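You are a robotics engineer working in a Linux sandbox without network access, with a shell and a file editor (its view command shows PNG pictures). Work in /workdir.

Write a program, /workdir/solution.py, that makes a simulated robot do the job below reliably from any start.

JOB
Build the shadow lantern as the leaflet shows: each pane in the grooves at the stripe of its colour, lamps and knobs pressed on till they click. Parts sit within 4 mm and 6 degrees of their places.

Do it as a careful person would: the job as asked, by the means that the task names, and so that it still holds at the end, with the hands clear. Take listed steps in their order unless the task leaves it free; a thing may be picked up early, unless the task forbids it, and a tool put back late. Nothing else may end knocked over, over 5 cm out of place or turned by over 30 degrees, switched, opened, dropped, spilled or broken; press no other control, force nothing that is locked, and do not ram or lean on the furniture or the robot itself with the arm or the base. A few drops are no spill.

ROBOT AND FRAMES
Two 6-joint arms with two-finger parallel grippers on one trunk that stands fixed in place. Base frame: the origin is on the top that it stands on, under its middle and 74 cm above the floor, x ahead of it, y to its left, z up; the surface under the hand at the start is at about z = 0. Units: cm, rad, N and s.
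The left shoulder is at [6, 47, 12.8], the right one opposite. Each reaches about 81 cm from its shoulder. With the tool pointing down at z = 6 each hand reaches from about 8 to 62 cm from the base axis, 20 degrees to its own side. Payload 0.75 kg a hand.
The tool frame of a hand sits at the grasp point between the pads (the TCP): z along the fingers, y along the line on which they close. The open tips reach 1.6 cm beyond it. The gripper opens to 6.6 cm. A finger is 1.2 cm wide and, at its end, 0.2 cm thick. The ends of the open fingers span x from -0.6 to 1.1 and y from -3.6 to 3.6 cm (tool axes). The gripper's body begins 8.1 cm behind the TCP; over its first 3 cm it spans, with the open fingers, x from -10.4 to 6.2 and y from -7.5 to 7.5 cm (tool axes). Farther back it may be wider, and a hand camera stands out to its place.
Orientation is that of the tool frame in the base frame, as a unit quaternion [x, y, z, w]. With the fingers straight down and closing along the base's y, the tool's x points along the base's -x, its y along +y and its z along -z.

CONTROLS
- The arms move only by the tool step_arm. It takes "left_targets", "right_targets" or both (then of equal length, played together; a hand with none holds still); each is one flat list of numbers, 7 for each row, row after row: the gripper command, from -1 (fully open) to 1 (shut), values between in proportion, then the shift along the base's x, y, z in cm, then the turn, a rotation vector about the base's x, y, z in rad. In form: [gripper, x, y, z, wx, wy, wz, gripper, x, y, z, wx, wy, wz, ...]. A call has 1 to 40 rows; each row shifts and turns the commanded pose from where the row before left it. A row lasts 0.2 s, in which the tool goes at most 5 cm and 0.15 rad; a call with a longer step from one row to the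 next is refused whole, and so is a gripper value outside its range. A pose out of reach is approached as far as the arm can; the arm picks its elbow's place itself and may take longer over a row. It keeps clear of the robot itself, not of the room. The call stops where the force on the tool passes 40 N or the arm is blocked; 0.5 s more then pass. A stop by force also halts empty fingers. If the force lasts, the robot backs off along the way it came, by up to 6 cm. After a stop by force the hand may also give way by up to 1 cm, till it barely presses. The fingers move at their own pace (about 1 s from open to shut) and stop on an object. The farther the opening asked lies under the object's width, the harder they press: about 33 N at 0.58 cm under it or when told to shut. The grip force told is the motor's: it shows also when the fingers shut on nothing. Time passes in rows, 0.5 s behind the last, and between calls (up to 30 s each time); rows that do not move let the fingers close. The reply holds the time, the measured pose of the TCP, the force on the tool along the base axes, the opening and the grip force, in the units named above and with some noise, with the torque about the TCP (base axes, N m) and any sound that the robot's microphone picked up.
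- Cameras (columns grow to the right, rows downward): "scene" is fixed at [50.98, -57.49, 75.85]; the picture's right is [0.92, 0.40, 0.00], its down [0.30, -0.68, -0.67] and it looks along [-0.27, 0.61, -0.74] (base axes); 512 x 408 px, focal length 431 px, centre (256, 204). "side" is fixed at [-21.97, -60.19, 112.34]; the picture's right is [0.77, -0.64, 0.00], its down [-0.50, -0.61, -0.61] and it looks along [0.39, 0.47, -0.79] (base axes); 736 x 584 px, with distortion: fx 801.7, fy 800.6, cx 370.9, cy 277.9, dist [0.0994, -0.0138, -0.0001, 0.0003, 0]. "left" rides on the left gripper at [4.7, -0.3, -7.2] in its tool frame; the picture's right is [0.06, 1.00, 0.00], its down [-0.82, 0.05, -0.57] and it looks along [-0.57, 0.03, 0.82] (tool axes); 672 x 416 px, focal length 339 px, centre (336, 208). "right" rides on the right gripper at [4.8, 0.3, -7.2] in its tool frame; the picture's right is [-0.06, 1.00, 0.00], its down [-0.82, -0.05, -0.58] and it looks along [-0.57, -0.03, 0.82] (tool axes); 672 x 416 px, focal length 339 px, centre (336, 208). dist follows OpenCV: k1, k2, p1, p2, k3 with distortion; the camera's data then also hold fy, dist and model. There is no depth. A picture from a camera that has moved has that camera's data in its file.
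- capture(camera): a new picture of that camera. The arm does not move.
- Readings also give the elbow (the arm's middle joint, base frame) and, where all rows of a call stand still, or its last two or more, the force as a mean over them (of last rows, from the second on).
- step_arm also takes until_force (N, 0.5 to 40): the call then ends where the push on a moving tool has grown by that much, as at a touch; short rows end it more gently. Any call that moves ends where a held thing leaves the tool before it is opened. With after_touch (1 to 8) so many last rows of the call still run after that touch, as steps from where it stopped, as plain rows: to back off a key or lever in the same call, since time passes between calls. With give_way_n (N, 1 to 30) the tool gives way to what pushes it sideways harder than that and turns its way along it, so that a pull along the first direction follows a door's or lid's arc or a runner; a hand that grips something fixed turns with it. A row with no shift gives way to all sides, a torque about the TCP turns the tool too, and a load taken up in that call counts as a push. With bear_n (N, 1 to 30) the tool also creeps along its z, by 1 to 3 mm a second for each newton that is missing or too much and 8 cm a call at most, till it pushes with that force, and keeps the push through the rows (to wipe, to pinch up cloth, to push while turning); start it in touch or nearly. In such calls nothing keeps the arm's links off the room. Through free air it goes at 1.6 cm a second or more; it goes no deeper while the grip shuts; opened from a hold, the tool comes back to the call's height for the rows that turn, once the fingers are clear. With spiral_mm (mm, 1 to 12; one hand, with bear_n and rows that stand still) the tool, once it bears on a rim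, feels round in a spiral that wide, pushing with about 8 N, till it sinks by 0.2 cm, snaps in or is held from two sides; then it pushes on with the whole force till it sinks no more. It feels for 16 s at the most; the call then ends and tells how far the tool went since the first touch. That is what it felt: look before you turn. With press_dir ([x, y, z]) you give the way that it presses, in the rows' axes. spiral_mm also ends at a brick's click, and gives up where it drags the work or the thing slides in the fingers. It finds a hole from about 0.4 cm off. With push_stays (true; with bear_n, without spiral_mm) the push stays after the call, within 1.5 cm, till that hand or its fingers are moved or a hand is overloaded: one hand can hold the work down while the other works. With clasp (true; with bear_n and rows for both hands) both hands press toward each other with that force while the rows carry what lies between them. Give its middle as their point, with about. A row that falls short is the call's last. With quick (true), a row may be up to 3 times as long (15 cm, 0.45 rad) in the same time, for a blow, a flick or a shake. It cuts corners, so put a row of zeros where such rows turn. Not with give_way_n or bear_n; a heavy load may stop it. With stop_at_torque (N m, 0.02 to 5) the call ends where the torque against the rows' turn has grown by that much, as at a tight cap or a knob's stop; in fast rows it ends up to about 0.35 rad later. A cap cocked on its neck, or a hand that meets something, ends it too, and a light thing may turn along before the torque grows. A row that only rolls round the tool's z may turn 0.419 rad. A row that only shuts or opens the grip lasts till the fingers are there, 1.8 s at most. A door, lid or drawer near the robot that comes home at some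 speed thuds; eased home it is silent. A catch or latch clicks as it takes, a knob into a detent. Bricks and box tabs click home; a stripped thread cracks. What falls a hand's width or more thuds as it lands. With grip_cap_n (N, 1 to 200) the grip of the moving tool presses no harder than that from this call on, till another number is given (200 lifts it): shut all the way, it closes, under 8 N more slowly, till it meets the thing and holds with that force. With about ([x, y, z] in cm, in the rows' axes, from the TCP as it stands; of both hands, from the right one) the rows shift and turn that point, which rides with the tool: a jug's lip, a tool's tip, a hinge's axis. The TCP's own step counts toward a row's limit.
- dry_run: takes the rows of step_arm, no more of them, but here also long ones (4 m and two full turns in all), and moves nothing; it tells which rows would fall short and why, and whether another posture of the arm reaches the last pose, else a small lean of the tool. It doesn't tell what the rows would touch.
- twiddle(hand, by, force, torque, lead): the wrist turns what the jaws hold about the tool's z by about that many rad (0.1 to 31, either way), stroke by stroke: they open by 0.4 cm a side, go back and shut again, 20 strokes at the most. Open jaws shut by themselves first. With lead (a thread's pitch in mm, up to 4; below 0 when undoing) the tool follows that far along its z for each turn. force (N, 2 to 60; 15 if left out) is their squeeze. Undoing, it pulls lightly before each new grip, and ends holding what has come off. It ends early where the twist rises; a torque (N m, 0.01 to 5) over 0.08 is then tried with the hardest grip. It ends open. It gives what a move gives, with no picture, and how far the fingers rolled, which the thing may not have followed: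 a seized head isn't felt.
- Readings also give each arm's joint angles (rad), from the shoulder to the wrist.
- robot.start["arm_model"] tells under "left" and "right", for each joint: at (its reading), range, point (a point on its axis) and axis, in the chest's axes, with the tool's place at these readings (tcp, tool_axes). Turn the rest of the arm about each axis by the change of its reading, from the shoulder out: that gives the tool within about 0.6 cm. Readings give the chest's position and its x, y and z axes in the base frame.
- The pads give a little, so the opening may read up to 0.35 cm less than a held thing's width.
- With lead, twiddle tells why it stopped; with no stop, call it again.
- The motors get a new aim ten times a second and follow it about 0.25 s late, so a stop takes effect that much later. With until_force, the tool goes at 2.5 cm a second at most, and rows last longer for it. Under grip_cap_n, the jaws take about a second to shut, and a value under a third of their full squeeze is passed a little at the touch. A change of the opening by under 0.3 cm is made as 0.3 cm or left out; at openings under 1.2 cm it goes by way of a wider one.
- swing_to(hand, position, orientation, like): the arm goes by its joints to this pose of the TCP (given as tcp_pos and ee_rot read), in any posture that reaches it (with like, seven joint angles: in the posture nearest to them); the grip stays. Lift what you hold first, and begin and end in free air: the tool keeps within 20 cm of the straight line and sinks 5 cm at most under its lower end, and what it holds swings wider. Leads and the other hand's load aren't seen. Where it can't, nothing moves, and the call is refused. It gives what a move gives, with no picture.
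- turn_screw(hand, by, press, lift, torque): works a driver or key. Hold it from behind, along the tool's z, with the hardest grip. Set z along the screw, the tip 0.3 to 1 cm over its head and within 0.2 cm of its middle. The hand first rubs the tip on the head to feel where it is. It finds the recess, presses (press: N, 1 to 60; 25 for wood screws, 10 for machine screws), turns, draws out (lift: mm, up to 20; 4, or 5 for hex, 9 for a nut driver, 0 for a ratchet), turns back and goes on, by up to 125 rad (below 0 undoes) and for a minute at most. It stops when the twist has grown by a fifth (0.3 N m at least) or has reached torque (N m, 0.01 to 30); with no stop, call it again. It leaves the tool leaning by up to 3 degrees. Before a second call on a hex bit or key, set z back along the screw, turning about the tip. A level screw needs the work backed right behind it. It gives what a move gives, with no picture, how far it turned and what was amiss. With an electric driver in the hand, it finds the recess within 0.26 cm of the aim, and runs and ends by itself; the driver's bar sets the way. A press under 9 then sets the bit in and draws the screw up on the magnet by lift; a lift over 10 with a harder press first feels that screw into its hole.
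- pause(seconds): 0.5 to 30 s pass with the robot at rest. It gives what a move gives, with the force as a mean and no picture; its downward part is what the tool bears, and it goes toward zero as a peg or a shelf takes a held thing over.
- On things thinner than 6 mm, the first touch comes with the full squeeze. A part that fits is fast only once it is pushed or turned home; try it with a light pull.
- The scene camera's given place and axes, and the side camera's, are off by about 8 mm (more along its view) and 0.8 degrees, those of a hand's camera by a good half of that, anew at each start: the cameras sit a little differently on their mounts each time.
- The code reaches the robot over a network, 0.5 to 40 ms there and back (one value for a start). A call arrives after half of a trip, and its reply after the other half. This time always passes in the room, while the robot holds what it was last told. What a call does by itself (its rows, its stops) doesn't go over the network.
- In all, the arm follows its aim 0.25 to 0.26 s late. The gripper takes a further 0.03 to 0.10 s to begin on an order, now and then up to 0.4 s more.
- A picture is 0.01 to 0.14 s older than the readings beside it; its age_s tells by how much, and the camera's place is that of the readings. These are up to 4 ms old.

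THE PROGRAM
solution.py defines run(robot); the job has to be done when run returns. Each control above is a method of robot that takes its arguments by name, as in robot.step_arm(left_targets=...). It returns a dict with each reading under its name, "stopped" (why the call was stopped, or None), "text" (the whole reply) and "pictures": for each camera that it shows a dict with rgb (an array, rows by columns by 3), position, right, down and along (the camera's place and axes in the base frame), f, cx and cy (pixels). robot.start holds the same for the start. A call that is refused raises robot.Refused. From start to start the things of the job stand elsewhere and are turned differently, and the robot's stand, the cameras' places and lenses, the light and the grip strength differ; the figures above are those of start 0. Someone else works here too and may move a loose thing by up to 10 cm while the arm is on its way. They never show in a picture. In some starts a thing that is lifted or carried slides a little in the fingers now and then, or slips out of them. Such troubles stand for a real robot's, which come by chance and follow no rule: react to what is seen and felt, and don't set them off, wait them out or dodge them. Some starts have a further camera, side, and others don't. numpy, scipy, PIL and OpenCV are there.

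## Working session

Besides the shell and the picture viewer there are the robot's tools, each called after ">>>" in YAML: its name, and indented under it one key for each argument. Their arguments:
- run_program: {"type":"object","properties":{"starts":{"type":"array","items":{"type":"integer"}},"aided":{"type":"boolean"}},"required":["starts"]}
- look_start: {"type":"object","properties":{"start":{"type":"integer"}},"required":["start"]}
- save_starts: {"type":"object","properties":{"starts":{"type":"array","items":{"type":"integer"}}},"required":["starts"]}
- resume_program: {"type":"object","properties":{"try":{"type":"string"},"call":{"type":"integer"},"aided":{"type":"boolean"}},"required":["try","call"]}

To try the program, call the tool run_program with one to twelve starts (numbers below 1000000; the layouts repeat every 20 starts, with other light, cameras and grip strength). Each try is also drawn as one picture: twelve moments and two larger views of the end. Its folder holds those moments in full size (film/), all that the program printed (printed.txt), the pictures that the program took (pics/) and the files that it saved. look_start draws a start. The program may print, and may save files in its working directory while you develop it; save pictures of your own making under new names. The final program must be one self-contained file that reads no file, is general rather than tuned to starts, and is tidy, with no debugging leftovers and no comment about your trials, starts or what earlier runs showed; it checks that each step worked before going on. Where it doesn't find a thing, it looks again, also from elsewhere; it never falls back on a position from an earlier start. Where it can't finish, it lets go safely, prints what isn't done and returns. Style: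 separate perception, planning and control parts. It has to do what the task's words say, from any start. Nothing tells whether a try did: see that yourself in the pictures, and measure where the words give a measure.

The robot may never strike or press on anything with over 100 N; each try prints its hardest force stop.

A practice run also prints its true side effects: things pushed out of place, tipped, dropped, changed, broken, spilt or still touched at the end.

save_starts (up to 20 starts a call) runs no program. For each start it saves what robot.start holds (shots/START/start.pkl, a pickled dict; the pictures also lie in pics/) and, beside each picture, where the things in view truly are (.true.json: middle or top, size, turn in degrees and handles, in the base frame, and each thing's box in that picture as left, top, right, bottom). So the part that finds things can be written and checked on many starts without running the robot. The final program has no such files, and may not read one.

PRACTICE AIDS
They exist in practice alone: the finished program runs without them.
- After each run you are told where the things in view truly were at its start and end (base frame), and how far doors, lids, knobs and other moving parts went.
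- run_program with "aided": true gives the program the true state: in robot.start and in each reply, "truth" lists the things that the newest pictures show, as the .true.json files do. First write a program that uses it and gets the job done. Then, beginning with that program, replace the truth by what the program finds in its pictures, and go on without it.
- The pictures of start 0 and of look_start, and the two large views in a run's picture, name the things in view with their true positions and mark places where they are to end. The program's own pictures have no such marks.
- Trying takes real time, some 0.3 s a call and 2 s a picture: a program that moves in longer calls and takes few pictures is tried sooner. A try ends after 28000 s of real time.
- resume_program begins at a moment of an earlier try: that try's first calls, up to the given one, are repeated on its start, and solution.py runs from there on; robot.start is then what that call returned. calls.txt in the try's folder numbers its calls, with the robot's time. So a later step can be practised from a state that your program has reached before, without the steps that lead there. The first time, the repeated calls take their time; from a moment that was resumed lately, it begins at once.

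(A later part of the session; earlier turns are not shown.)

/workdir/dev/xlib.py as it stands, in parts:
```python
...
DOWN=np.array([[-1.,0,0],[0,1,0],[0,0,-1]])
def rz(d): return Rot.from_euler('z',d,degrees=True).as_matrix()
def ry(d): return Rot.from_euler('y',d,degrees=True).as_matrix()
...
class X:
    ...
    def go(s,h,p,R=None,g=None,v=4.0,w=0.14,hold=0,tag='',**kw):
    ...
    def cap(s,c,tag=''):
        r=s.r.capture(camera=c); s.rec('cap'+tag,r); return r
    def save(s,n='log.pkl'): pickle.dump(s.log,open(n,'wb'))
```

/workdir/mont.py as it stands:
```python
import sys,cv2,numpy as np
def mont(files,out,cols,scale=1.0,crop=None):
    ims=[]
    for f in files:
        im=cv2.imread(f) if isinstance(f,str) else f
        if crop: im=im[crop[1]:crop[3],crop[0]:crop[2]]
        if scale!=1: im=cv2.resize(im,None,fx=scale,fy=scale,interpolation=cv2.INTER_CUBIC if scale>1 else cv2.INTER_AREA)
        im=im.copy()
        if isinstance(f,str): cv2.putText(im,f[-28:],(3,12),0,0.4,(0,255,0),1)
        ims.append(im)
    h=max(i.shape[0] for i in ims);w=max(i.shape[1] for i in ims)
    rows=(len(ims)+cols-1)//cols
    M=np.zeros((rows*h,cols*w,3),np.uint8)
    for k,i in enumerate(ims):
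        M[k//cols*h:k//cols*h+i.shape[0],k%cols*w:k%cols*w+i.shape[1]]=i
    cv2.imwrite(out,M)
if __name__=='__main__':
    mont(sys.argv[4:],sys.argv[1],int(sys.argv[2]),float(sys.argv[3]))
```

>>> run_program:
  starts: [0]
  aided: true

```text
start 0: the program ran to its end; ended at 13 s after 21 calls; force stops 0; side effects: none; picture: runs/003_start0/film.png
truly, at the start (base frame, cm): lantern base middle [31.1, -4.4, 1.9], turned 171.0 degrees; bamboo spindle middle [37.0, -34.5, 7.2], turned -90.0 degrees; picture drum middle [28.0, -34.5, 3.9], turned -90.0 degrees; vane wheel middle [19.0, -33.5, 1.7], turned -90.0 degrees; lantern post middle [39.5, 25.0, 8.2], turned -90.0 degrees; lantern post middle [39.5, 20.0, 8.2], turned -90.0 degrees; lantern post middle [39.5, 15.0, 8.2], turned -90.0 degrees; lantern post middle [39.5, 10.0, 8.2], turned -90.0 degrees; red lantern pane middle [24.9, -23.0, 6.1], turned -90.0 degrees; yellow lantern pane middle [29.9, -23.0, 6.1], turned -90.0 degrees; red lantern pane middle [34.9, -23.0, 6.1], turned -90.0 degrees; yellow lantern pane middle [39.9, -23.0, 6.1], turned -90.0 degrees; lantern top frame middle [24.5, 12.8, 1.6], turned -90.0 degrees; little lamp middle [18.0, -19.0, 1.8], turned -90.0 degrees; little lamp middle [18.0, -23.5, 1.8], turned -90.0 degrees; gold knob middle [18.5, 26.0, 1.7], turned -90.0 degrees
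truly, at the end (base frame, cm): lantern base middle [31.1, -4.4, 1.9], turned 171.0 degrees; bamboo spindle middle [37.0, -34.5, 7.2], turned -90.0 degrees; picture drum middle [28.0, -34.5, 3.9], turned -90.0 degrees; vane wheel middle [19.0, -33.5, 1.7], turned -90.0 degrees; lantern post middle [39.5, 25.0, 8.2], turned -90.0 degrees; lantern post middle [39.5, 20.0, 8.2], turned -90.0 degrees; lantern post middle [39.5, 15.0, 8.2], turned -90.0 degrees; lantern post middle [39.5, 10.0, 8.2], turned -90.0 degrees; red lantern pane middle [24.9, -23.0, 6.1], turned -90.0 degrees; yellow lantern pane middle [29.9, -23.0, 6.1], turned -90.0 degrees; red lantern pane middle [34.9, -23.0, 6.1], turned -90.0 degrees; yellow lantern pane middle [39.9, -23.0, 6.1], turned -90.0 degrees; lantern top frame middle [24.5, 12.8, 1.6], turned -90.0 degrees; little lamp middle [18.0, -19.0, 1.8], turned -90.0 degrees; little lamp middle [18.0, -23.5, 1.8], turned -90.0 degrees; gold knob middle [18.5, 26.0, 1.7], turned -90.0 degrees
 t 1.4
clock: 1.4
left_tcp_pos: [25.25, 34.68, 30.07]
left_ee_rot: [0.002, 1.0, 0.001, 0.0]
left_ft_force: [2.5, -1.0, 1.4]
left_ft_torque: [-0.07, -0.13, 0.0]
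left_finger_gap: 6.6
left_finger_force: 0.0
left_joint angles: [0.569, -0.401, 0.0, 1.726, 0.0, 1.817, 0.565]
left_elbow: [0.81, 50.39, 42.7]
right_tcp_pos: [28.03, -6.98, 24.75]
right_ee_rot: [-0.002, 1.0, -0.008, -0.003]
right_ft_force: [-1.6, -1.6, -1.2]
right_ft_torque: [0.05, 0.0, 0.04]
right_finger_gap: 6.6
right_finger_force: 0.0
right_joint angles: [1.068, 0.38, 0.0, 0.979, 0.0, 1.798, 1.063]
right_elbow: [14.01, -32.4, 38.38]
left joints allow a turn about the tool's z of: [3.491, -2.443]
chest position: [-0.01, -0.0, 12.78]
chest axes: [[1.0, 0.0, 0.0], [0.0, 1.0, 0.0], [0.0, 0.0, 1.0]]
dict_keys(['stopped', 'text', 'clock', 'left_tcp_pos', 'left_ee_rot', 'left_ft_force', 'left_ft_torque', 'left_finger_gap', 'left_finger_force', 'left_joint angles', 'left_elbow', 'right_tcp_pos', 'right_ee_rot', 'right_ft_force', 'right_ft_torque', 'right_finger_gap', 'right_finger_force', 'right_joint angles', 'right_elbow', "left joints allow a turn about the tool's z of", 'chest position', 'chest axes', 'truth', 'pictures'])
 right cmd [28. -7. 32.] err [ 0.04  0.07 -0.25] [0.   0.   0.23] F [-1.0, -0.6, -0.5] gap 6.6 stop None pics [] t 2.6
 right cmd [28. -5. 35.] err [-0.05 -0.02 -0.05] [-0.04  0.19  0.23] F [-0.6, -2.1, 0.1] gap 6.6 stop None pics [] t 4.0
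taken dict_keys(['stopped', 'text', 'taken', 'truth', 'pictures'])
 right cmd [40. -8. 34.] err [-11.98   3.04   0.96] [ 0.07 -5.04  0.36] F [-0.4, -1.3, -0.8] gap 6.6 stop None pics [] t 4.7
 right cmd [40.  4. 34.] err [-11.95  -8.91   0.96] [ 0.17 -5.15  0.48] F [-0.4, 0.4, -0.2] gap 6.6 stop None pics [] t 5.5
 right cmd [36. -8. 22.] err [-12.32  -9.     0.98] [-0.32 -4.81  0.65] F [1.2, 4.3, 0.3] gap 6.6 stop None pics [] t 7.3
 right cmd [36.  3. 24.] err [-12.28  -9.5    0.87] [ 0.02 -4.92  0.7 ] F [-1.4, -3.5, -2.0] gap 6.6 stop None pics [] t 8.5
 right cmd [28. -5. 28.] err [-11.98  -8.93   0.86] [ 0.23 -5.5   0.23] F [0.5, 3.3, 1.9] gap 6.6 stop None pics [] t 9.6
 right cmd [26.  -4.4 16. ] err [-12.19  -9.41   1.56] [ 0.49 -5.89 -0.46] F [0.1, 0.9, 1.6] gap 6.6 stop None pics [] t 11.0
 right cmd [26.  -4.4 10. ] err [-12.19  -9.33   1.48] [ 0.6  -5.77 -0.48] F [0.5, 1.0, 1.0] gap 6.6 stop None pics [] t 11.9
 right cmd [22.  -4.4  9. ] err [-12.25  -9.29   0.88] [-0.11 -4.81  0.34] F [0.2, 4.0, 0.7] gap 6.6 stop None pics [] t 13.3
```

```bash
cd /workdir; ls runs/003_start0 runs/003_start0/*/; cat runs/003_start0/calls.txt; python3 -c "
import pickle
L=pickle.load(open('runs/003_start0/log.pkl','rb'))
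for t,r,c in L[4:7]: print(t,r['text'][:1500]); print()
"
```

```text
runs/003_start0:
calls.txt
film
film.png
log.pkl
pics
printed.txt
solution.py

runs/003_start0/film/:
00_0s.png
01_0s.png
02_5s.png
03_5s.png
04_5s.png
05_11s.png
06_11s.png
07_13s.png
08_13s.png
09_13s.png
10_13s.png
11_13s.png

runs/003_start0/pics/:
000_left.json
000_left.png
000_right.json
000_right.png
000_scene.json
000_scene.png
000_side.json
000_side.png
004_right.json
004_right.png
006_right.json
006_right.png
009_right.json
009_right.png
011_right.json
011_right.png
013_right.json
013_right.png
017_right.json
017_right.png
019_right.json
019_right.png
021_right.json
021_right.png
022_scene.json
022_scene.png
023_side.json
023_side.png
1 1.4 s step_arm
2 2.6 s step_arm
3 4.0 s step_arm
4 4.0 s capture
5 4.7 s step_arm
6 4.8 s capture
7 5.5 s step_arm
8 5.5 s capture
9 7.3 s step_arm
10 7.3 s capture
11 8.5 s step_arm
12 8.5 s capture
13 9.6 s step_arm
14 11.0 s step_arm
15 11.0 s capture
16 11.9 s step_arm
17 12.0 s capture
18 13.3 s step_arm
19 13.3 s capture
20 13.4 s capture
21 13.4 s capture
go clock: 4.7
left_tcp_pos: [25.19, 34.75, 29.99]
left_ee_rot: [0.002, 1.0, 0.001, -0.001]
left_ft_force: [2.7, -0.8, 2.0]
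left_ft_torque: [-0.02, -0.09, 0.02]
left_finger_gap: 6.6
left_finger_force: 0.0
left_joint angles: [0.569, -0.403, 0.0, 1.73, 0.0, 1.819, 0.565]
left_elbow: [0.7, 50.41, 42.7]
right_tcp_pos: [28.02, -4.96, 34.96]
right_ee_rot: [-0.003, 0.985, 0.001, 0.174]
right_ft_force: [-0.4, -1.3, -0.8]
right_ft_torque: [-0.02, 0.06, 0.0]
right_finger_gap: 6.6
right_finger_force: 0.0
right_joint angles: [1.223, 0.607, 0.0, 0.248, -0.386, 2.126, 0.984]
right_elbow: [13.49, -26.29, 34.09]
right hand out of reach, approached as far as the arm can: row 1 (row 1: the arm is stretched; short by 3.0 cm and 0.017 rad)
right joints allow a turn about the tool's z of: [2.094, -4.014]
chest position: [-0.01, -0.0, 12.78]
chest axes: [[1.0, 0.0, 0.0], [0.0, 1.0, 0.0], [0.0, 0.0, 1.0]]

cap taken

go clock: 5.5
left_tcp_pos: [25.18, 34.75, 29.99]
left_ee_rot: [0.002, 1.0, 0.001, -0.001]
left_ft_force: [1.8, -0.9, 1.1]
left_ft_torque: [-0.05, -0.11, 0.02]
left_finger_gap: 6.6
left_finger_force: 0.1
left_joint angles: [0.569, -0.403, 0.0, 1.73, 0.0, 1.819, 0.565]
left_elbow: [0.7, 50.41, 42.7]
right_tcp_pos: [28.05, -4.91, 34.96]
right_ee_rot: [-0.004, 0.985, 0.002, 0.175]
right_ft_force: [-0.4, 0.4, -0.2]
right_ft_torque: [-0.07, 0.06, 0.01]
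right_finger_gap: 6.6
right_finger_force: 0.0
right_joint angles: [1.223, 0.606, 0.0, 0.25, -0.386, 2.122, 0.984]
right_elbow: [13.49, -26.29, 34.09]
right hand out of reach, approached as far as the arm can: row 1 (row 1: the arm is stretched; short by 3.9 cm and 0.0 rad)
right joints allow a turn about the tool's z of: [2.094, -4.014]
chest position: [-0.01, -0.0, 12.78]
chest axes: [[1.0, 0.0, 0.0], [0.0, 1.0, 0.0], [0.0, 0.0, 1.0]]
```

```bash
cd /workdir; cat >> dev/xlib.py <<'E'
SH={'left':np.array([6,47,12.8]),'right':np.array([6,-47,12.8])}
def toolR(az,tilt):
    """tool leaning outward by tilt toward azimuth az; camera on the near side"""
    return rz(az)@ry(-tilt)@DOWN
def reach(h,p,R): return np.linalg.norm(np.array(p)-20*R[:,2]-SH[h])
def lookpose(target,az,tilt,dist,ang=25):
    R=toolR(az,tilt); a=np.radians(ang)
    c=np.array(target)-dist*(R@np.array([-np.sin(a),0,np.cos(a)]))
    return c-R@np.array([4.75,0,-7.2]),R
_go=X.go
def go2(s,h,p,R=None,**kw):
    R=s.cmd[h][1] if R is None else R
    d=reach(h,p,R)
    if d>60: print('SKIP unreachable',h,p,d); return None
    r=_go(s,h,p,R,**kw)
    extra=[l for l in r['text'].split('\n') if ':' not in l or 'reach' in l or 'sound' in l or 'stop' in l]
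    if extra: print('   ',extra)
    return r
X.go=go2
E
cat > dev/e1.py <<'E'
def run(robot):
    x=X(robot)
    def look(h,t,az,tilt,d,ang=25):
        p,R=lookpose(t,az,tilt,d,ang)
        if x.go(h,p,R): x.cap(h)
    try:
        x.go('left',[25,38,30])
        x.go('right',[30,-25,28])
        # leaflet
        for t in ([50,-14,10],[52,-14,17],[52,-3,17],[48,-3,10]):
            look('right',t,20,25,23,33)
        x.go('right',[25,-20,28],DOWN)
        B=np.array([22.3,-0.4,2.5])
        look('right',B,72,0,26); look('right',B,72,0,19); look('right',B,72,25,17); look('right',B,72,0,13)
        x.go('right',[22,-5,24])
        look('right',[13,-17,2],60,0,28);look('right',[13,-17,2],60,0,16)
        x.go('right',[15,-20,24])
        look('right',[14,-29,2],30,0,28)
        look('right',[23,-30,7],30,0,20)
        look('right',[32,-30,8],30,10,20)
        look('right',[27,-18.5,8],70,10,22)
        x.go('right',[25,-25,28])
        look('left',[34.5,30,13],-30,10,16); look('left',[34.5,30,13],-30,0,13,15);
        x.go('left',[25,30,26])
        look('left',[19.5,18,2],-60,0,24)
        look('left',[15,29,2],-60,0,16)
        x.go('left',[25,30,26])
        for t in ([52,10,17],[48,10,10]):
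            look('left',t,-20,25,25,33)
    finally: x.save()
E
cat dev/xlib.py dev/e1.py > solution.py
```

```text
(no output)
```

>>> run_program:
  starts: [16]
  aided: true

```text
start 16: the program ran to its end; ended at 38 s after 48 calls; force stops 0; side effects: none; picture: runs/004_start16/film.png
truly, at the start (base frame, cm): lantern base middle [22.3, -0.4, 1.9], turned -18.0 degrees; bamboo spindle middle [32.1, -29.9, 7.2], turned -89.0 degrees; picture drum middle [23.1, -30.0, 3.9], turned -89.0 degrees; vane wheel middle [14.0, -29.2, 1.7], turned -89.0 degrees; lantern post middle [34.5, 30.0, 8.2], turned -90.0 degrees; lantern post middle [34.5, 25.0, 8.2], turned -90.0 degrees; lantern post middle [34.5, 20.0, 8.2], turned -90.0 degrees; lantern post middle [34.5, 15.0, 8.2], turned -90.0 degrees; red lantern pane middle [19.7, -18.6, 6.1], turned -89.0 degrees; yellow lantern pane middle [24.7, -18.5, 6.1], turned -89.0 degrees; red lantern pane middle [29.7, -18.4, 6.1], turned -89.0 degrees; yellow lantern pane middle [34.7, -18.3, 6.1], turned -89.0 degrees; lantern top frame middle [19.5, 17.8, 1.6], turned -90.0 degrees; little lamp middle [12.7, -14.7, 1.8], turned -89.0 degrees; little lamp middle [12.8, -19.2, 1.8], turned -89.0 degrees; gold knob middle [13.5, 31.0, 1.7], turned -90.0 degrees
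truly, at the end (base frame, cm): lantern base middle [22.3, -0.4, 1.9], turned -18.0 degrees; bamboo spindle middle [32.1, -29.9, 7.2], turned -89.0 degrees; picture drum middle [23.1, -30.0, 3.9], turned -89.0 degrees; vane wheel middle [14.0, -29.2, 1.7], turned -89.0 degrees; lantern post middle [34.5, 30.0, 8.2], turned -90.0 degrees; lantern post middle [34.5, 25.0, 8.2], turned -90.0 degrees; lantern post middle [34.5, 20.0, 8.2], turned -90.0 degrees; lantern post middle [34.5, 15.0, 8.2], turned -90.0 degrees; red lantern pane middle [19.7, -18.6, 6.1], turned -89.0 degrees; yellow lantern pane middle [24.7, -18.5, 6.1], turned -89.0 degrees; red lantern pane middle [29.7, -18.4, 6.1], turned -89.0 degrees; yellow lantern pane middle [34.7, -18.3, 6.1], turned -89.0 degrees; lantern top frame middle [19.5, 17.8, 1.6], turned -90.0 degrees; little lamp middle [12.7, -14.7, 1.8], turned -89.0 degrees; little lamp middle [12.8, -19.2, 1.8], turned -89.0 degrees; gold knob middle [13.5, 31.0, 1.7], turned -90.0 degrees
 12.52] err [ 0.29 -0.31  0.33] [ 0.41  0.02 -0.3 ] F [-0.4, 0.1, 2.1] gap 6.6 stop None pics [] t 12.8
 right cmd [20.55 -5.8   8.91] err [ 0.06 -0.1  -0.6 ] [-0.97  0.34 -0.13] F [1.4, 4.1, -0.3] gap 6.6 stop None pics [] t 14.1
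 right cmd [22.07 -1.11  7.08] err [ 0.09 -0.41 -0.26] [0.44 0.18 0.02] F [-1.7, -4.5, -0.7] gap 6.6 stop None pics [] t 15.5
 right cmd [22. -5. 24.] err [ 0.13  0.22 -1.48] [-0.88  0.63  0.02] F [-0.4, 0.0, -1.9] gap 6.6 stop None pics [] t 17.0
 right cmd [  9.46 -23.13  20.18] err [0.35 0.12 0.13] [-0.08 -0.31  0.  ] F [1.2, 2.0, 0.7] gap 6.6 stop None pics [] t 18.7
 right cmd [ 11.99 -18.74   9.3 ] err [ 0.13 -0.11  0.53] [ 0.54 -0.48  0.  ] F [0.0, 0.8, 1.6] gap 6.6 stop None pics [] t 19.8
 right cmd [ 15. -20.  24.] err [ 0.15 -0.13 -0.66] [-0.77 -0.05 -0.1 ] F [-0.7, 0.7, -2.1] gap 6.6 stop None pics [] t 21.1
 right cmd [  7.87 -32.54  20.18] err [0.39 0.24 0.37] [ 0.32 -0.75  0.27] F [0.6, 1.5, 0.5] gap 6.6 stop None pics [] t 22.5
 right cmd [ 19.79 -31.85  17.93] err [-0.11 -0.46 -0.08] [-0.44 -0.12  0.13] F [-1.2, -1.1, -1.8] gap 6.6 stop None pics [] t 23.8
 right cmd [ 27.2  -32.77  18.12] err [-0.27 -0.22 -0.13] [-0.38  0.28 -0.02] F [-2.4, -0.9, -0.9] gap 6.6 stop None pics [] t 24.8
 right cmd [ 24.71 -24.79  19.76] err [ 0.04 -0.31 -0.17] [ 0.39  0.08 -0.34] F [-1.4, -3.0, -1.9] gap 6.6 stop None pics [] t 26.5
 right cmd [ 25. -25.  28.] err [ 0.07 -0.09 -0.18] [0.31 0.12 0.24] F [-2.0, -2.0, -1.8] gap 6.6 stop None pics [] t 27.6
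 left cmd [31.69 31.62 19.84] err [-0.13  0.28  0.45] [-0.28 -0.25  0.44] F [-0.3, -0.2, 1.5] gap 6.6 stop None pics [] t 29.0
 left cmd [35.7  29.31 18.36] err [-0.39  0.25 -0.01] [-0.44  0.12 -0.02] F [-1.5, 1.4, -1.3] gap 6.6 stop None pics [] t 29.9
 left cmd [25. 30. 26.] err [ 0.11 -0.1  -0.01] [-0.08  0.14 -0.13] F [1.5, -0.9, 0.4] gap 6.6 stop None pics [] t 31.2
 left cmd [16.8  22.67 16.55] err [-0.11  0.11  0.5 ] [-0.61  0.09  0.25] F [0.0, 0.0, 1.3] gap 6.6 stop None pics [] t 32.5
 left cmd [13.99 30.74  9.3 ] err [-0.15 -0.06  0.39] [-0.3   0.17 -0.1 ] F [0.3, -1.7, 0.4] gap 6.6 stop None pics [] t 33.6
 left cmd [25. 30. 26.] err [-0.33  0.22 -0.18] [-0.34  0.33 -0.1 ] F [-1.1, 1.5, -2.4] gap 6.6 stop None pics [] t 35.4
 left cmd [38.98 14.74 25.73] err [-0.3   0.22 -0.38] [ 0.67  0.62 -0.05] F [-2.3, 2.1, -1.0] gap 6.6 stop None pics [] t 37.1
 left cmd [34.98 14.74 18.73] err [-0.08  0.09 -0.69] [0.98 0.45 0.03] F [2.5, -3.6, 1.0] gap 6.6 stop None pics [] t 38.2
```

```bash
cd /workdir; ls runs/004_start16/pics/*.png | xargs -n1 basename | tr '\n' ' '; python3 - <<'E'
import glob,cv2
from mont import mont
f=sorted(glob.glob('runs/004_start16/pics/0*_right.png'))[1:5]+sorted(glob.glob('runs/004_start16/pics/0*_left.png'))[-2:]
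ims=[cv2.rotate(cv2.imread(x),cv2.ROTATE_180) for x in f]
mont(ims,'v/a.png',3,1.0)
E
```

```text
000_left.png 000_right.png 000_scene.png 000_side.png 004_right.png 007_right.png 009_right.png 011_right.png 015_right.png 017_right.png 019_right.png 021_right.png 025_right.png 027_right.png 031_right.png 033_right.png 035_right.png 037_right.png 041_left.png 043_left.png 046_left.png 049_left.png 052_left.png 054_left.png 
```

View /workdir/v/a.png

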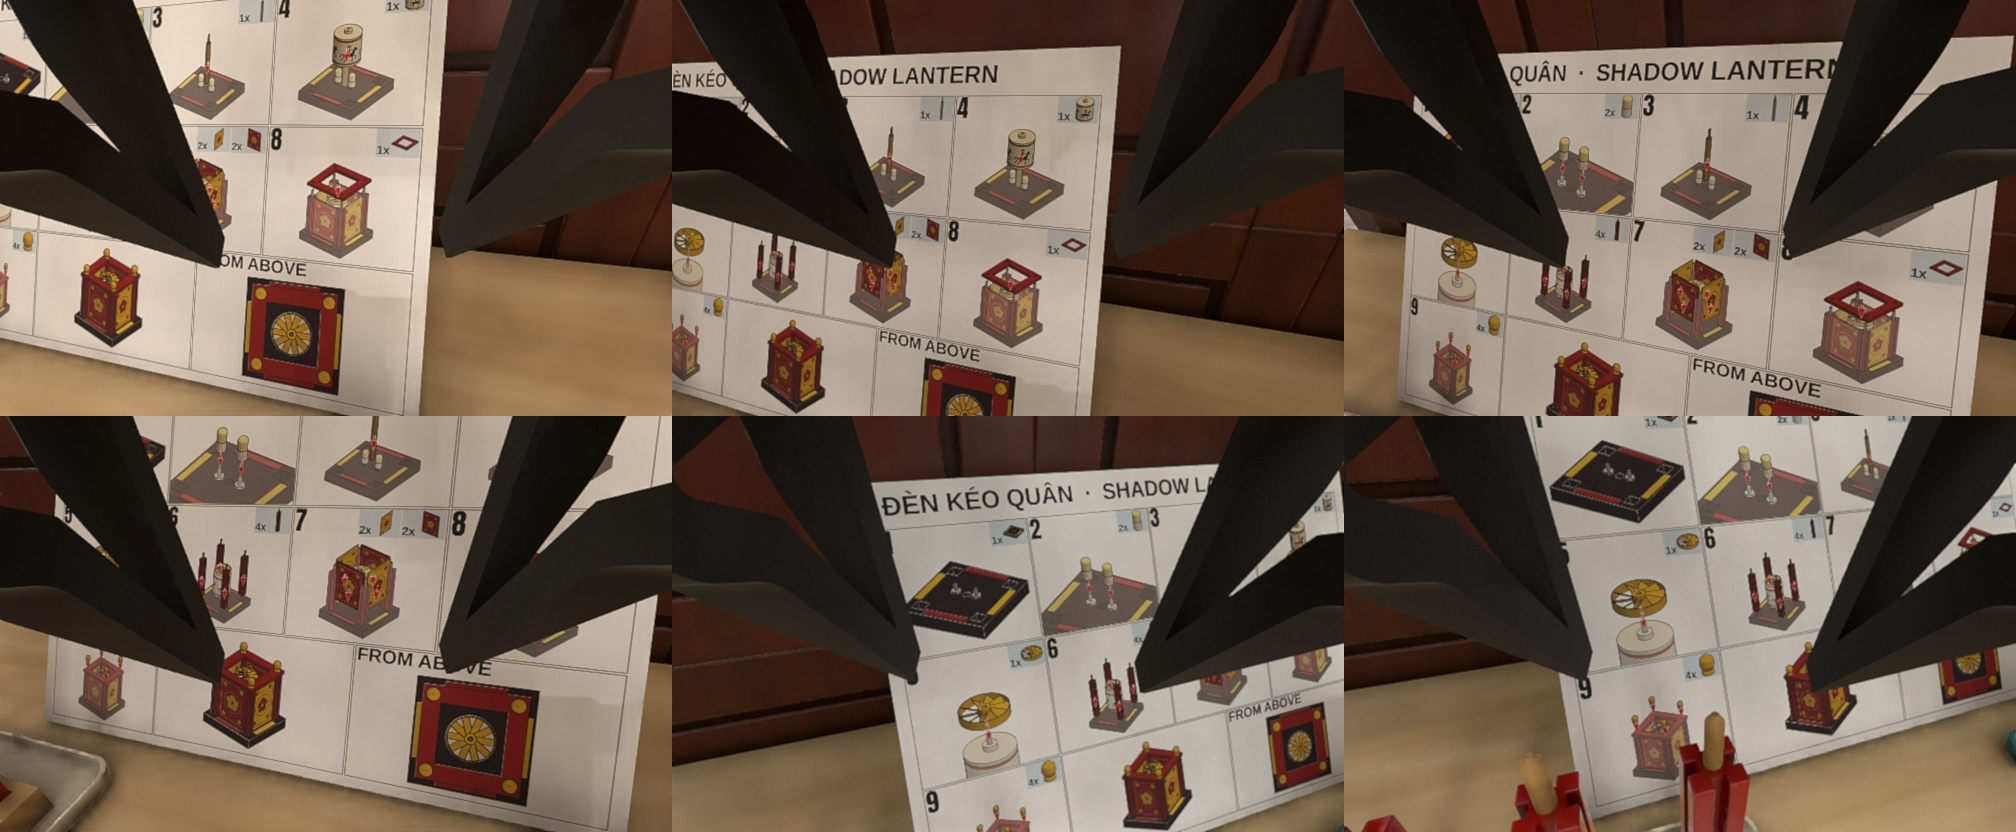

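```bash
cd /workdir; python3 - <<'E'
import glob,cv2
from mont import mont
d='runs/004_start16/pics/'
f=[d+x for x in '015_right.png 017_right.png 019_right.png 021_right.png 025_right.png 027_right.png 031_right.png 033_right.png 035_right.png 037_right.png 041_left.png 043_left.png 046_left.png 049_left.png'.split()]
mont(f,'v/a.png',3,1.0,crop=(0,0,672,300))
E
```

```text
(no output)
```

View /workdir/v/a.png

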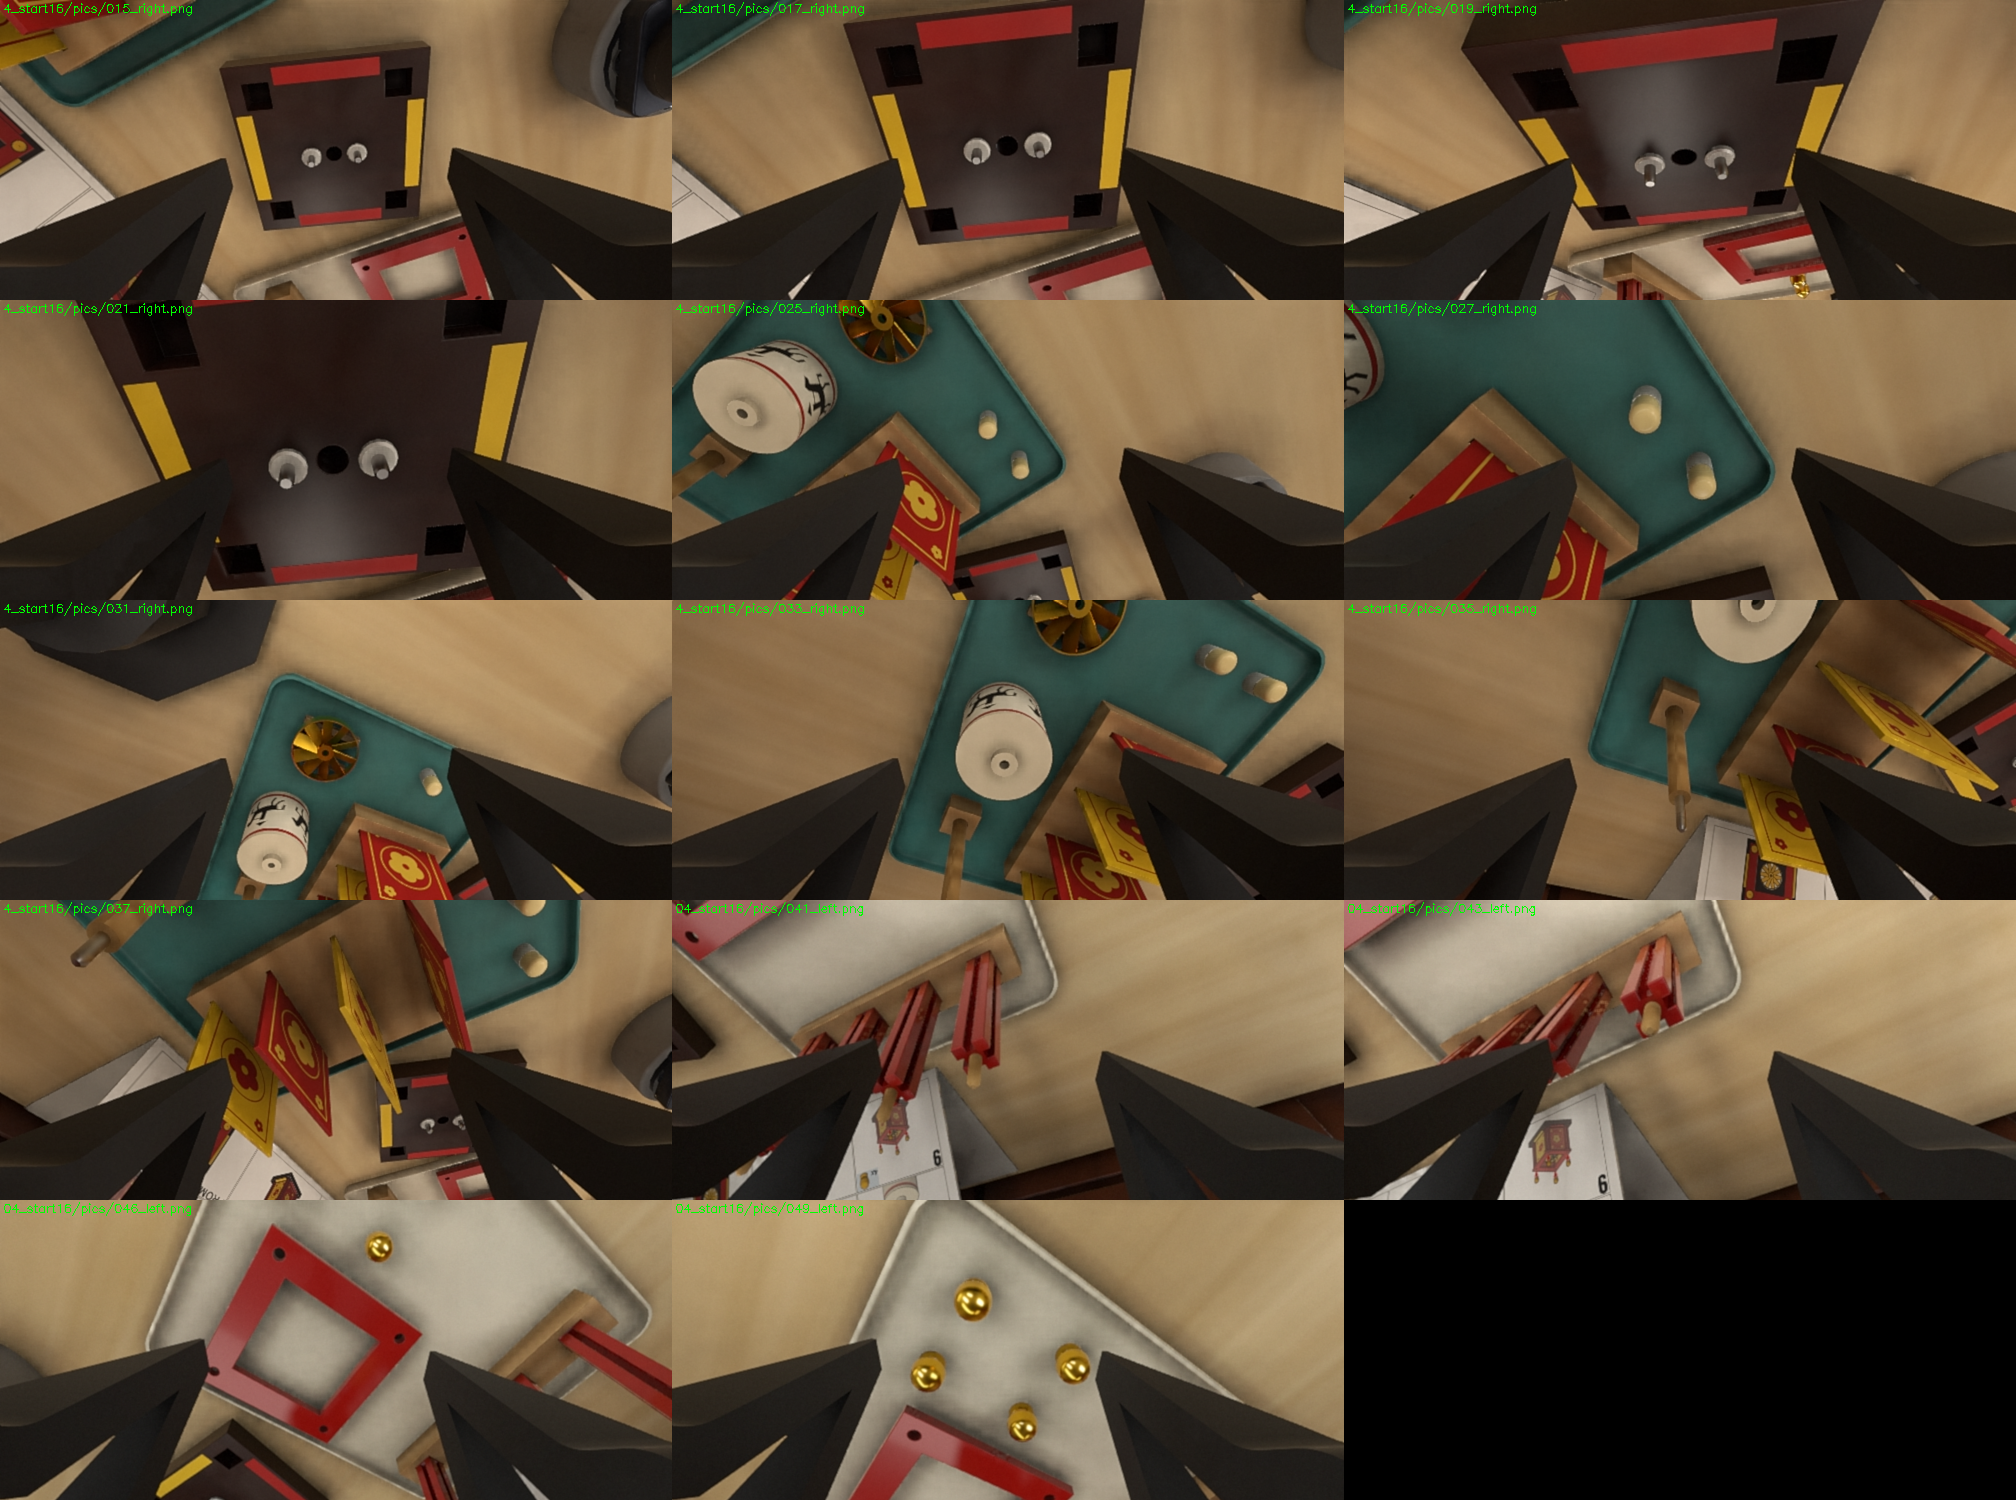

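```bash
cd /workdir; cat > zoom.py <<'E'
import sys,cv2,numpy as np
from mont import mont
def zoom(f,box,s=3,gamma=1.0,grid=0):
    im=cv2.imread(f) if isinstance(f,str) else f
    x0,y0,x1,y1=box
    im=cv2.resize(im[y0:y1,x0:x1],None,fx=s,fy=s,interpolation=cv2.INTER_CUBIC)
    im=(255*(im/255.)**gamma).astype(np.uint8)
    if grid:
        for x in range((x0//grid+1)*grid,x1,grid):
            X=int((x-x0+.5)*s); cv2.line(im,(X,0),(X,6),(0,255,0)); cv2.putText(im,str(x),(X-10,16),0,.35,(0,255,0))
        for y in range((y0//grid+1)*grid,y1,grid):
            Y=int((y-y0+.5)*s); cv2.line(im,(0,Y),(6,Y),(0,255,0)); cv2.putText(im,str(y),(8,Y+4),0,.35,(0,255,0))
    return im
E
python3 - <<'E'
from zoom import *
d='runs/004_start16/pics/'
mont([zoom(d+'021_right.png',(110,0,410,200),3,0.5),zoom(d+'019_right.png',(200,10,500,210),3,0.5),zoom(d+'043_left.png',(240,20,390,150),5,0.7),zoom(d+'049_left.png',(220,60,440,250),3,0.7)],'v/a.png',2)
E
```

```text
(no output)
```

View /workdir/v/a.png

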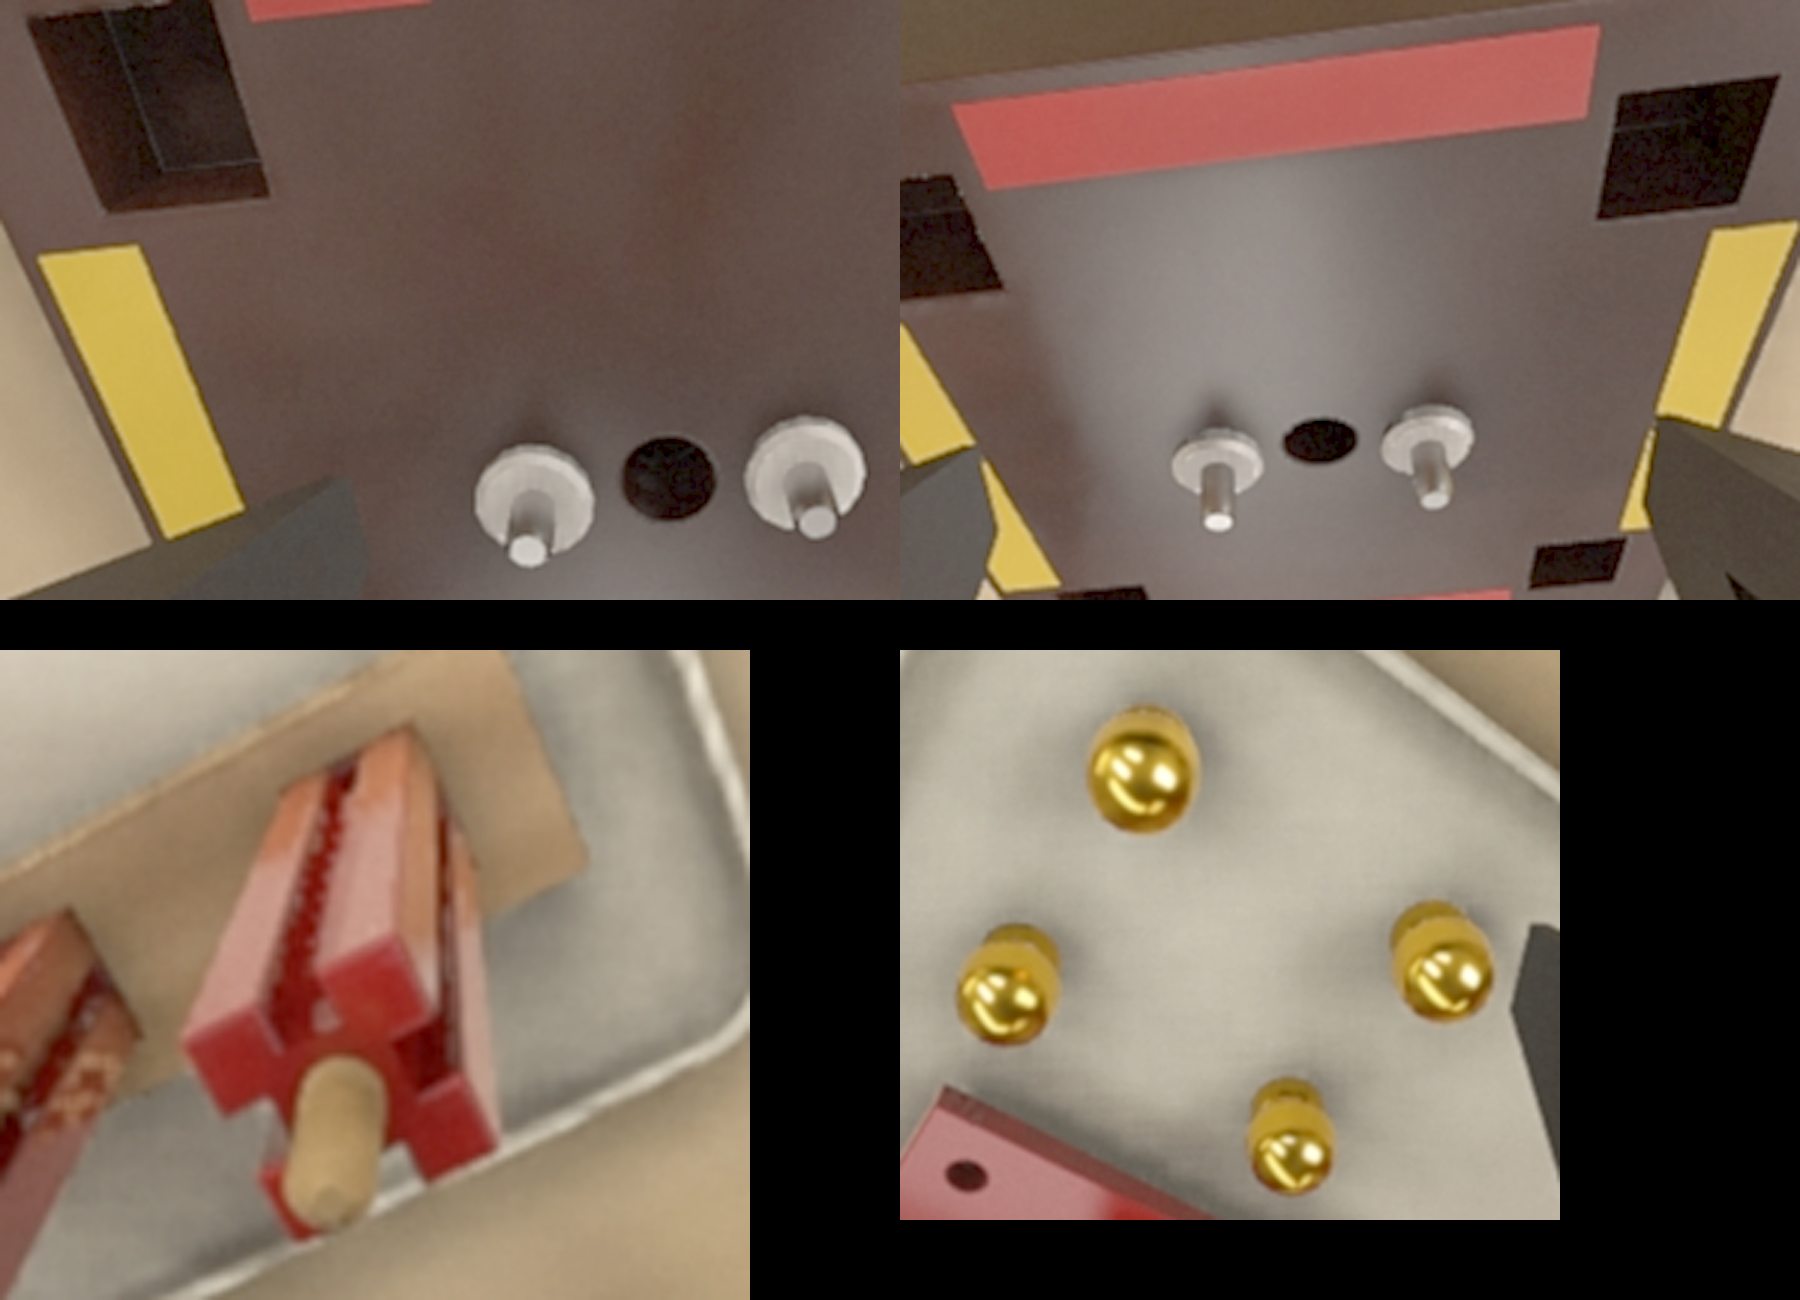

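```bash
cd /workdir; cat > dev/e2.py <<'E'
def run(robot):
    x=X(robot)
    def look(h,t,az,tilt,d,ang=25):
        p,R=lookpose(t,az,tilt,d,ang)
        if x.go(h,p,R): x.cap(h)
    try:
        x.go('left',[25,38,30])
        x.go('right',[20,-20,26])
        B=np.array([19.1,-6.3,2.5])
        for az,tilt,d,ang in [(72,0,24,25),(40,0,24,25),(110,0,24,25),(90,20,22,25),(90,35,22,30),(60,30,22,25),(72,0,17,15),(72,-15,20,30)]:
            look('right',B,az,tilt,d,ang)
        x.go('right',[18,-10,20],toolR(72,0))
        for g in (-0.5,0,0.4,0.6,0.8,1,-1):
            x.go('right',[18,-10,20],g=g,hold=5); x.cap('right')
        look('right',[18,-21,2],20,0,14,20)
        look('right',[18,-21,2],70,30,14,25)
        x.go('right',[15,-28,18],toolR(45,0))
        look('right',[19,-33.5,2],45,0,15,15)
        look('right',[19,-33.5,2],45,30,15,25)
        x.go('right',[18,-33,22],toolR(30,0))
        look('right',[28,-34.5,6],20,15,16,25)
        x.go('right',[25,-35,24],toolR(30,0))
        look('right',[37,-34.5,9],40,30,19,30)
        x.go('right',[28,-33,24],toolR(60,0))
        look('right',[32,-23,7],90,10,24,25)
        look('right',[30,-23,7],60,20,24,25)
        x.go('right',[18,-25,24],toolR(20,0))
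        look('right',[25,-23,6],10,25,20,28)
        x.go('right',[20,-30,28],toolR(20,0))
        x.go('left',[30,30,26],toolR(-20,0))
        look('left',[39.5,22.5,9],-10,35,21,30)
        x.go('left',[30,30,26],toolR(-40,0))
        look('left',[39.5,25,13],-80,25,14,30)
        look('left',[39.5,25,9],-70,40,20,30)
        x.go('left',[28,28,26],toolR(-60,0))
        look('left',[24.5,12.8,2],-60,0,20,22)
        look('left',[24.5,12.8,2],-90,30,20,28)
        look('left',[24.5,12.8,2],-30,30,20,28)
        look('left',[20.5,24,2],-60,30,15,25)
        look('left',[20.5,24,2],-90,0,15,15)
        x.go('left',[25,22,26],toolR(-60,0))
        look('left',[28,18,1],-60,0,38,18)
        x.go('left',[22,10,20],toolR(-70,0))
        for az,tilt,d,ang in [(-72,0,24,28),(-90,25,22,25),(-50,30,22,25)]:
            look('left',B,az,tilt,d,ang)
    finally: x.save()
E
cat dev/xlib.py dev/e2.py > solution.py
```

```text
(no output)
```

>>> run_program:
  starts: [4]
  aided: true

```text
start 4: the program ran to its end; ended at 77 s after 86 calls; force stops 0; side effects: none; picture: runs/005_start4/film.png
truly, at the start (base frame, cm): lantern base middle [19.1, -6.3, 1.9], turned -92.0 degrees; bamboo spindle middle [37.0, -34.5, 7.2], turned -90.0 degrees; picture drum middle [28.0, -34.5, 3.9], turned -90.0 degrees; vane wheel middle [19.0, -33.5, 1.7], turned -90.0 degrees; lantern post middle [39.5, 25.0, 8.2], turned -90.0 degrees; lantern post middle [39.5, 20.0, 8.2], turned -90.0 degrees; lantern post middle [39.5, 15.0, 8.2], turned -90.0 degrees; lantern post middle [39.5, 10.0, 8.2], turned -90.0 degrees; red lantern pane middle [24.9, -23.0, 6.1], turned -90.0 degrees; yellow lantern pane middle [29.9, -23.0, 6.1], turned -90.0 degrees; red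 lantern pane middle [34.9, -23.0, 6.1], turned -90.0 degrees; yellow lantern pane middle [39.9, -23.0, 6.1], turned -90.0 degrees; lantern top frame middle [24.5, 12.8, 1.6], turned -90.0 degrees; little lamp middle [18.0, -19.0, 1.8], turned -90.0 degrees; little lamp middle [18.0, -23.5, 1.8], turned -90.0 degrees; gold knob middle [18.5, 26.0, 1.7], turned -90.0 degrees
truly, at the end (base frame, cm): lantern base middle [19.1, -6.3, 1.9], turned -92.0 degrees; bamboo spindle middle [37.0, -34.5, 7.2], turned -90.0 degrees; picture drum middle [28.0, -34.5, 3.9], turned -90.0 degrees; vane wheel middle [19.0, -33.5, 1.7], turned -90.0 degrees; lantern post middle [39.5, 25.0, 8.2], turned -90.0 degrees; lantern post middle [39.5, 20.0, 8.2], turned -90.0 degrees; lantern post middle [39.5, 15.0, 8.2], turned -90.0 degrees; lantern post middle [39.5, 10.0, 8.2], turned -90.0 degrees; red lantern pane middle [25.1, -23.0, 6.1], turned -90.0 degrees; yellow lantern pane middle [29.9, -23.0, 6.1], turned -90.0 degrees; red lantern pane middle [34.9, -23.0, 6.1], turned -90.0 degrees; yellow lantern pane middle [39.9, -23.0, 6.1], turned -90.0 degrees; lantern top frame middle [24.5, 12.8, 1.6], turned -90.0 degrees; little lamp middle [18.0, -19.0, 1.8], turned -90.0 degrees; little lamp middle [18.0, -23.5, 1.8], turned -90.0 degrees; gold knob middle [18.5, 26.0, 1.7], turned -90.0 degrees
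8. -25.  24.] err [ 0.02 -0.12  0.64] [0.37 0.53 0.04] F [-1.7, -1.4, -2.3] gap 6.58 stop None pics [] t 49.0
 right cmd [ 16.51 -24.5   13.52] err [-0.18  0.15  1.1 ] [0.77 1.07 0.42] F [-0.4, 0.4, 1.2] gap 6.58 stop None pics [] t 50.3
 right cmd [ 20. -30.  28.] err [-0.34 -0.02  0.49] [ 0.58  0.68 -0.3 ] F [-1.2, -1.9, -2.1] gap 6.58 stop None pics [] t 51.6
 left cmd [30. 30. 26.] err [-0.25  0.5   0.06] [-0.22  0.74  0.3 ] F [-1.8, 1.7, -2.2] gap 6.61 stop None pics [] t 52.7
 left cmd [28.66 24.41 14.7 ] err [-0.11  0.08  0.61] [-0.58  0.25  0.07] F [-0.3, -1.1, 1.6] gap 6.61 stop None pics [] t 54.2
 left cmd [30. 30. 26.] err [-0.34 -0.05 -0.2 ] [-0.53  0.56  0.12] F [-2.4, 1.9, -2.7] gap 6.61 stop None pics [] t 55.9
 left cmd [38.78 29.06 16.51] err [-0.26  0.11  0.54] [-0.07  0.62 -0.08] F [0.4, 0.0, 1.1] gap 6.61 stop None pics [] t 57.6
 left cmd [35.9  34.89 13.38] err [-0.04 -0.16  0.1 ] [-0.1   1.5  -0.88] F [3.5, 0.7, 0.3] gap 6.61 stop None pics [] t 58.8
 left cmd [28. 28. 26.] err [-0.31  0.01  0.03] [-0.71  1.07 -0.1 ] F [-2.4, 2.3, -2.2] gap 6.61 stop None pics [] t 60.5
 left cmd [23.13 15.17 13.34] err [0.   0.16 0.47] [-0.21  0.78 -0.1 ] F [-0.1, 1.0, 1.2] gap 6.61 stop None pics [] t 62.0
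 left cmd [24.5  22.05  8.74] err [-0.12  0.13  0.04] [ 0.59  1.49 -0.4 ] F [3.0, -2.3, -0.2] gap 6.61 stop None pics [] t 63.7
 left cmd [16.49 17.42  8.74] err [-0.12  0.42 -0.01] [-0.08  0.1  -0.52] F [-0.2, 2.8, -0.2] gap 6.61 stop None pics [] t 65.8
 left cmd [18.21 27.96  6.74] err [-0.02 -0.12  0.27] [-0.11  0.42 -0.51] F [2.1, -3.4, -0.3] gap 6.61 stop None pics [] t 67.3
 left cmd [20.5  23.13  9.29] err [-0.31  0.37 -0.03] [-0.32  1.13  0.65] F [-1.9, 2.6, -0.5] gap 6.61 stop None pics [] t 69.0
 left cmd [25. 22. 26.] err [-0.25  0.13 -0.04] [-0.15  0.88 -0.26] F [-1.9, 3.4, -1.8] gap 6.61 stop None pics [] t 70.5
 left cmd [24.5  24.06 29.94] err [-0.08 -0.3  -0.5 ] [0.55 1.41 0.1 ] F [0.1, -0.5, -2.4] gap 6.61 stop None pics [] t 71.4
 left cmd [22. 10. 20.] err [-0.43  0.27 -0.2 ] [ 0.34  0.88 -0.05] F [-1.6, 4.0, -1.4] gap 6.61 stop None pics [] t 72.9
 left cmd [17.09 -0.1  16.49] err [-0.22  0.17 -0.37] [ 0.35  0.88 -0.18] F [-0.8, 6.2, -1.7] gap 6.61 stop None pics [] t 74.0
 left cmd [19.1   3.21 12.12] err [-0.03  0.01 -0.9 ] [ 1.43  0.98 -0.47] F [1.8, -4.1, -0.5] gap 6.61 stop None pics [] t 75.4
 left cmd [12.47  1.6  11.26] err [-0.06  0.47 -0.19] [-0.11  0.44 -0.59] F [-0.1, 3.6, -0.6] gap 6.61 stop None pics [] t 77.1
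```

```bash
cd /workdir; python3 - <<'E'
import glob,cv2
from mont import mont
d='runs/005_start4/pics/'
f=sorted(x for x in glob.glob(d+'*.png') if '000_' not in x)
print([x[-13:-4] for x in f])
mont(f[15:33],'v/a.png',3,1.0,crop=(0,0,672,260))
E
```

```text
['005_right', '007_right', '009_right', '011_right', '014_right', '016_right', '018_right', '020_right', '024_right', '026_right', '028_right', '031_right', '033_right', '035_right', '038_right', '040_right', '042_right', '046_right', '048_right', '052_right', '055_right', '059_right', '061_right', '064_right', '/069_left', '/073_left', '/075_left', '/078_left', '/081_left', '/083_left', '/085_left', '/088_left', '/091_left', '/095_left', '/097_left', '/099_left']
```

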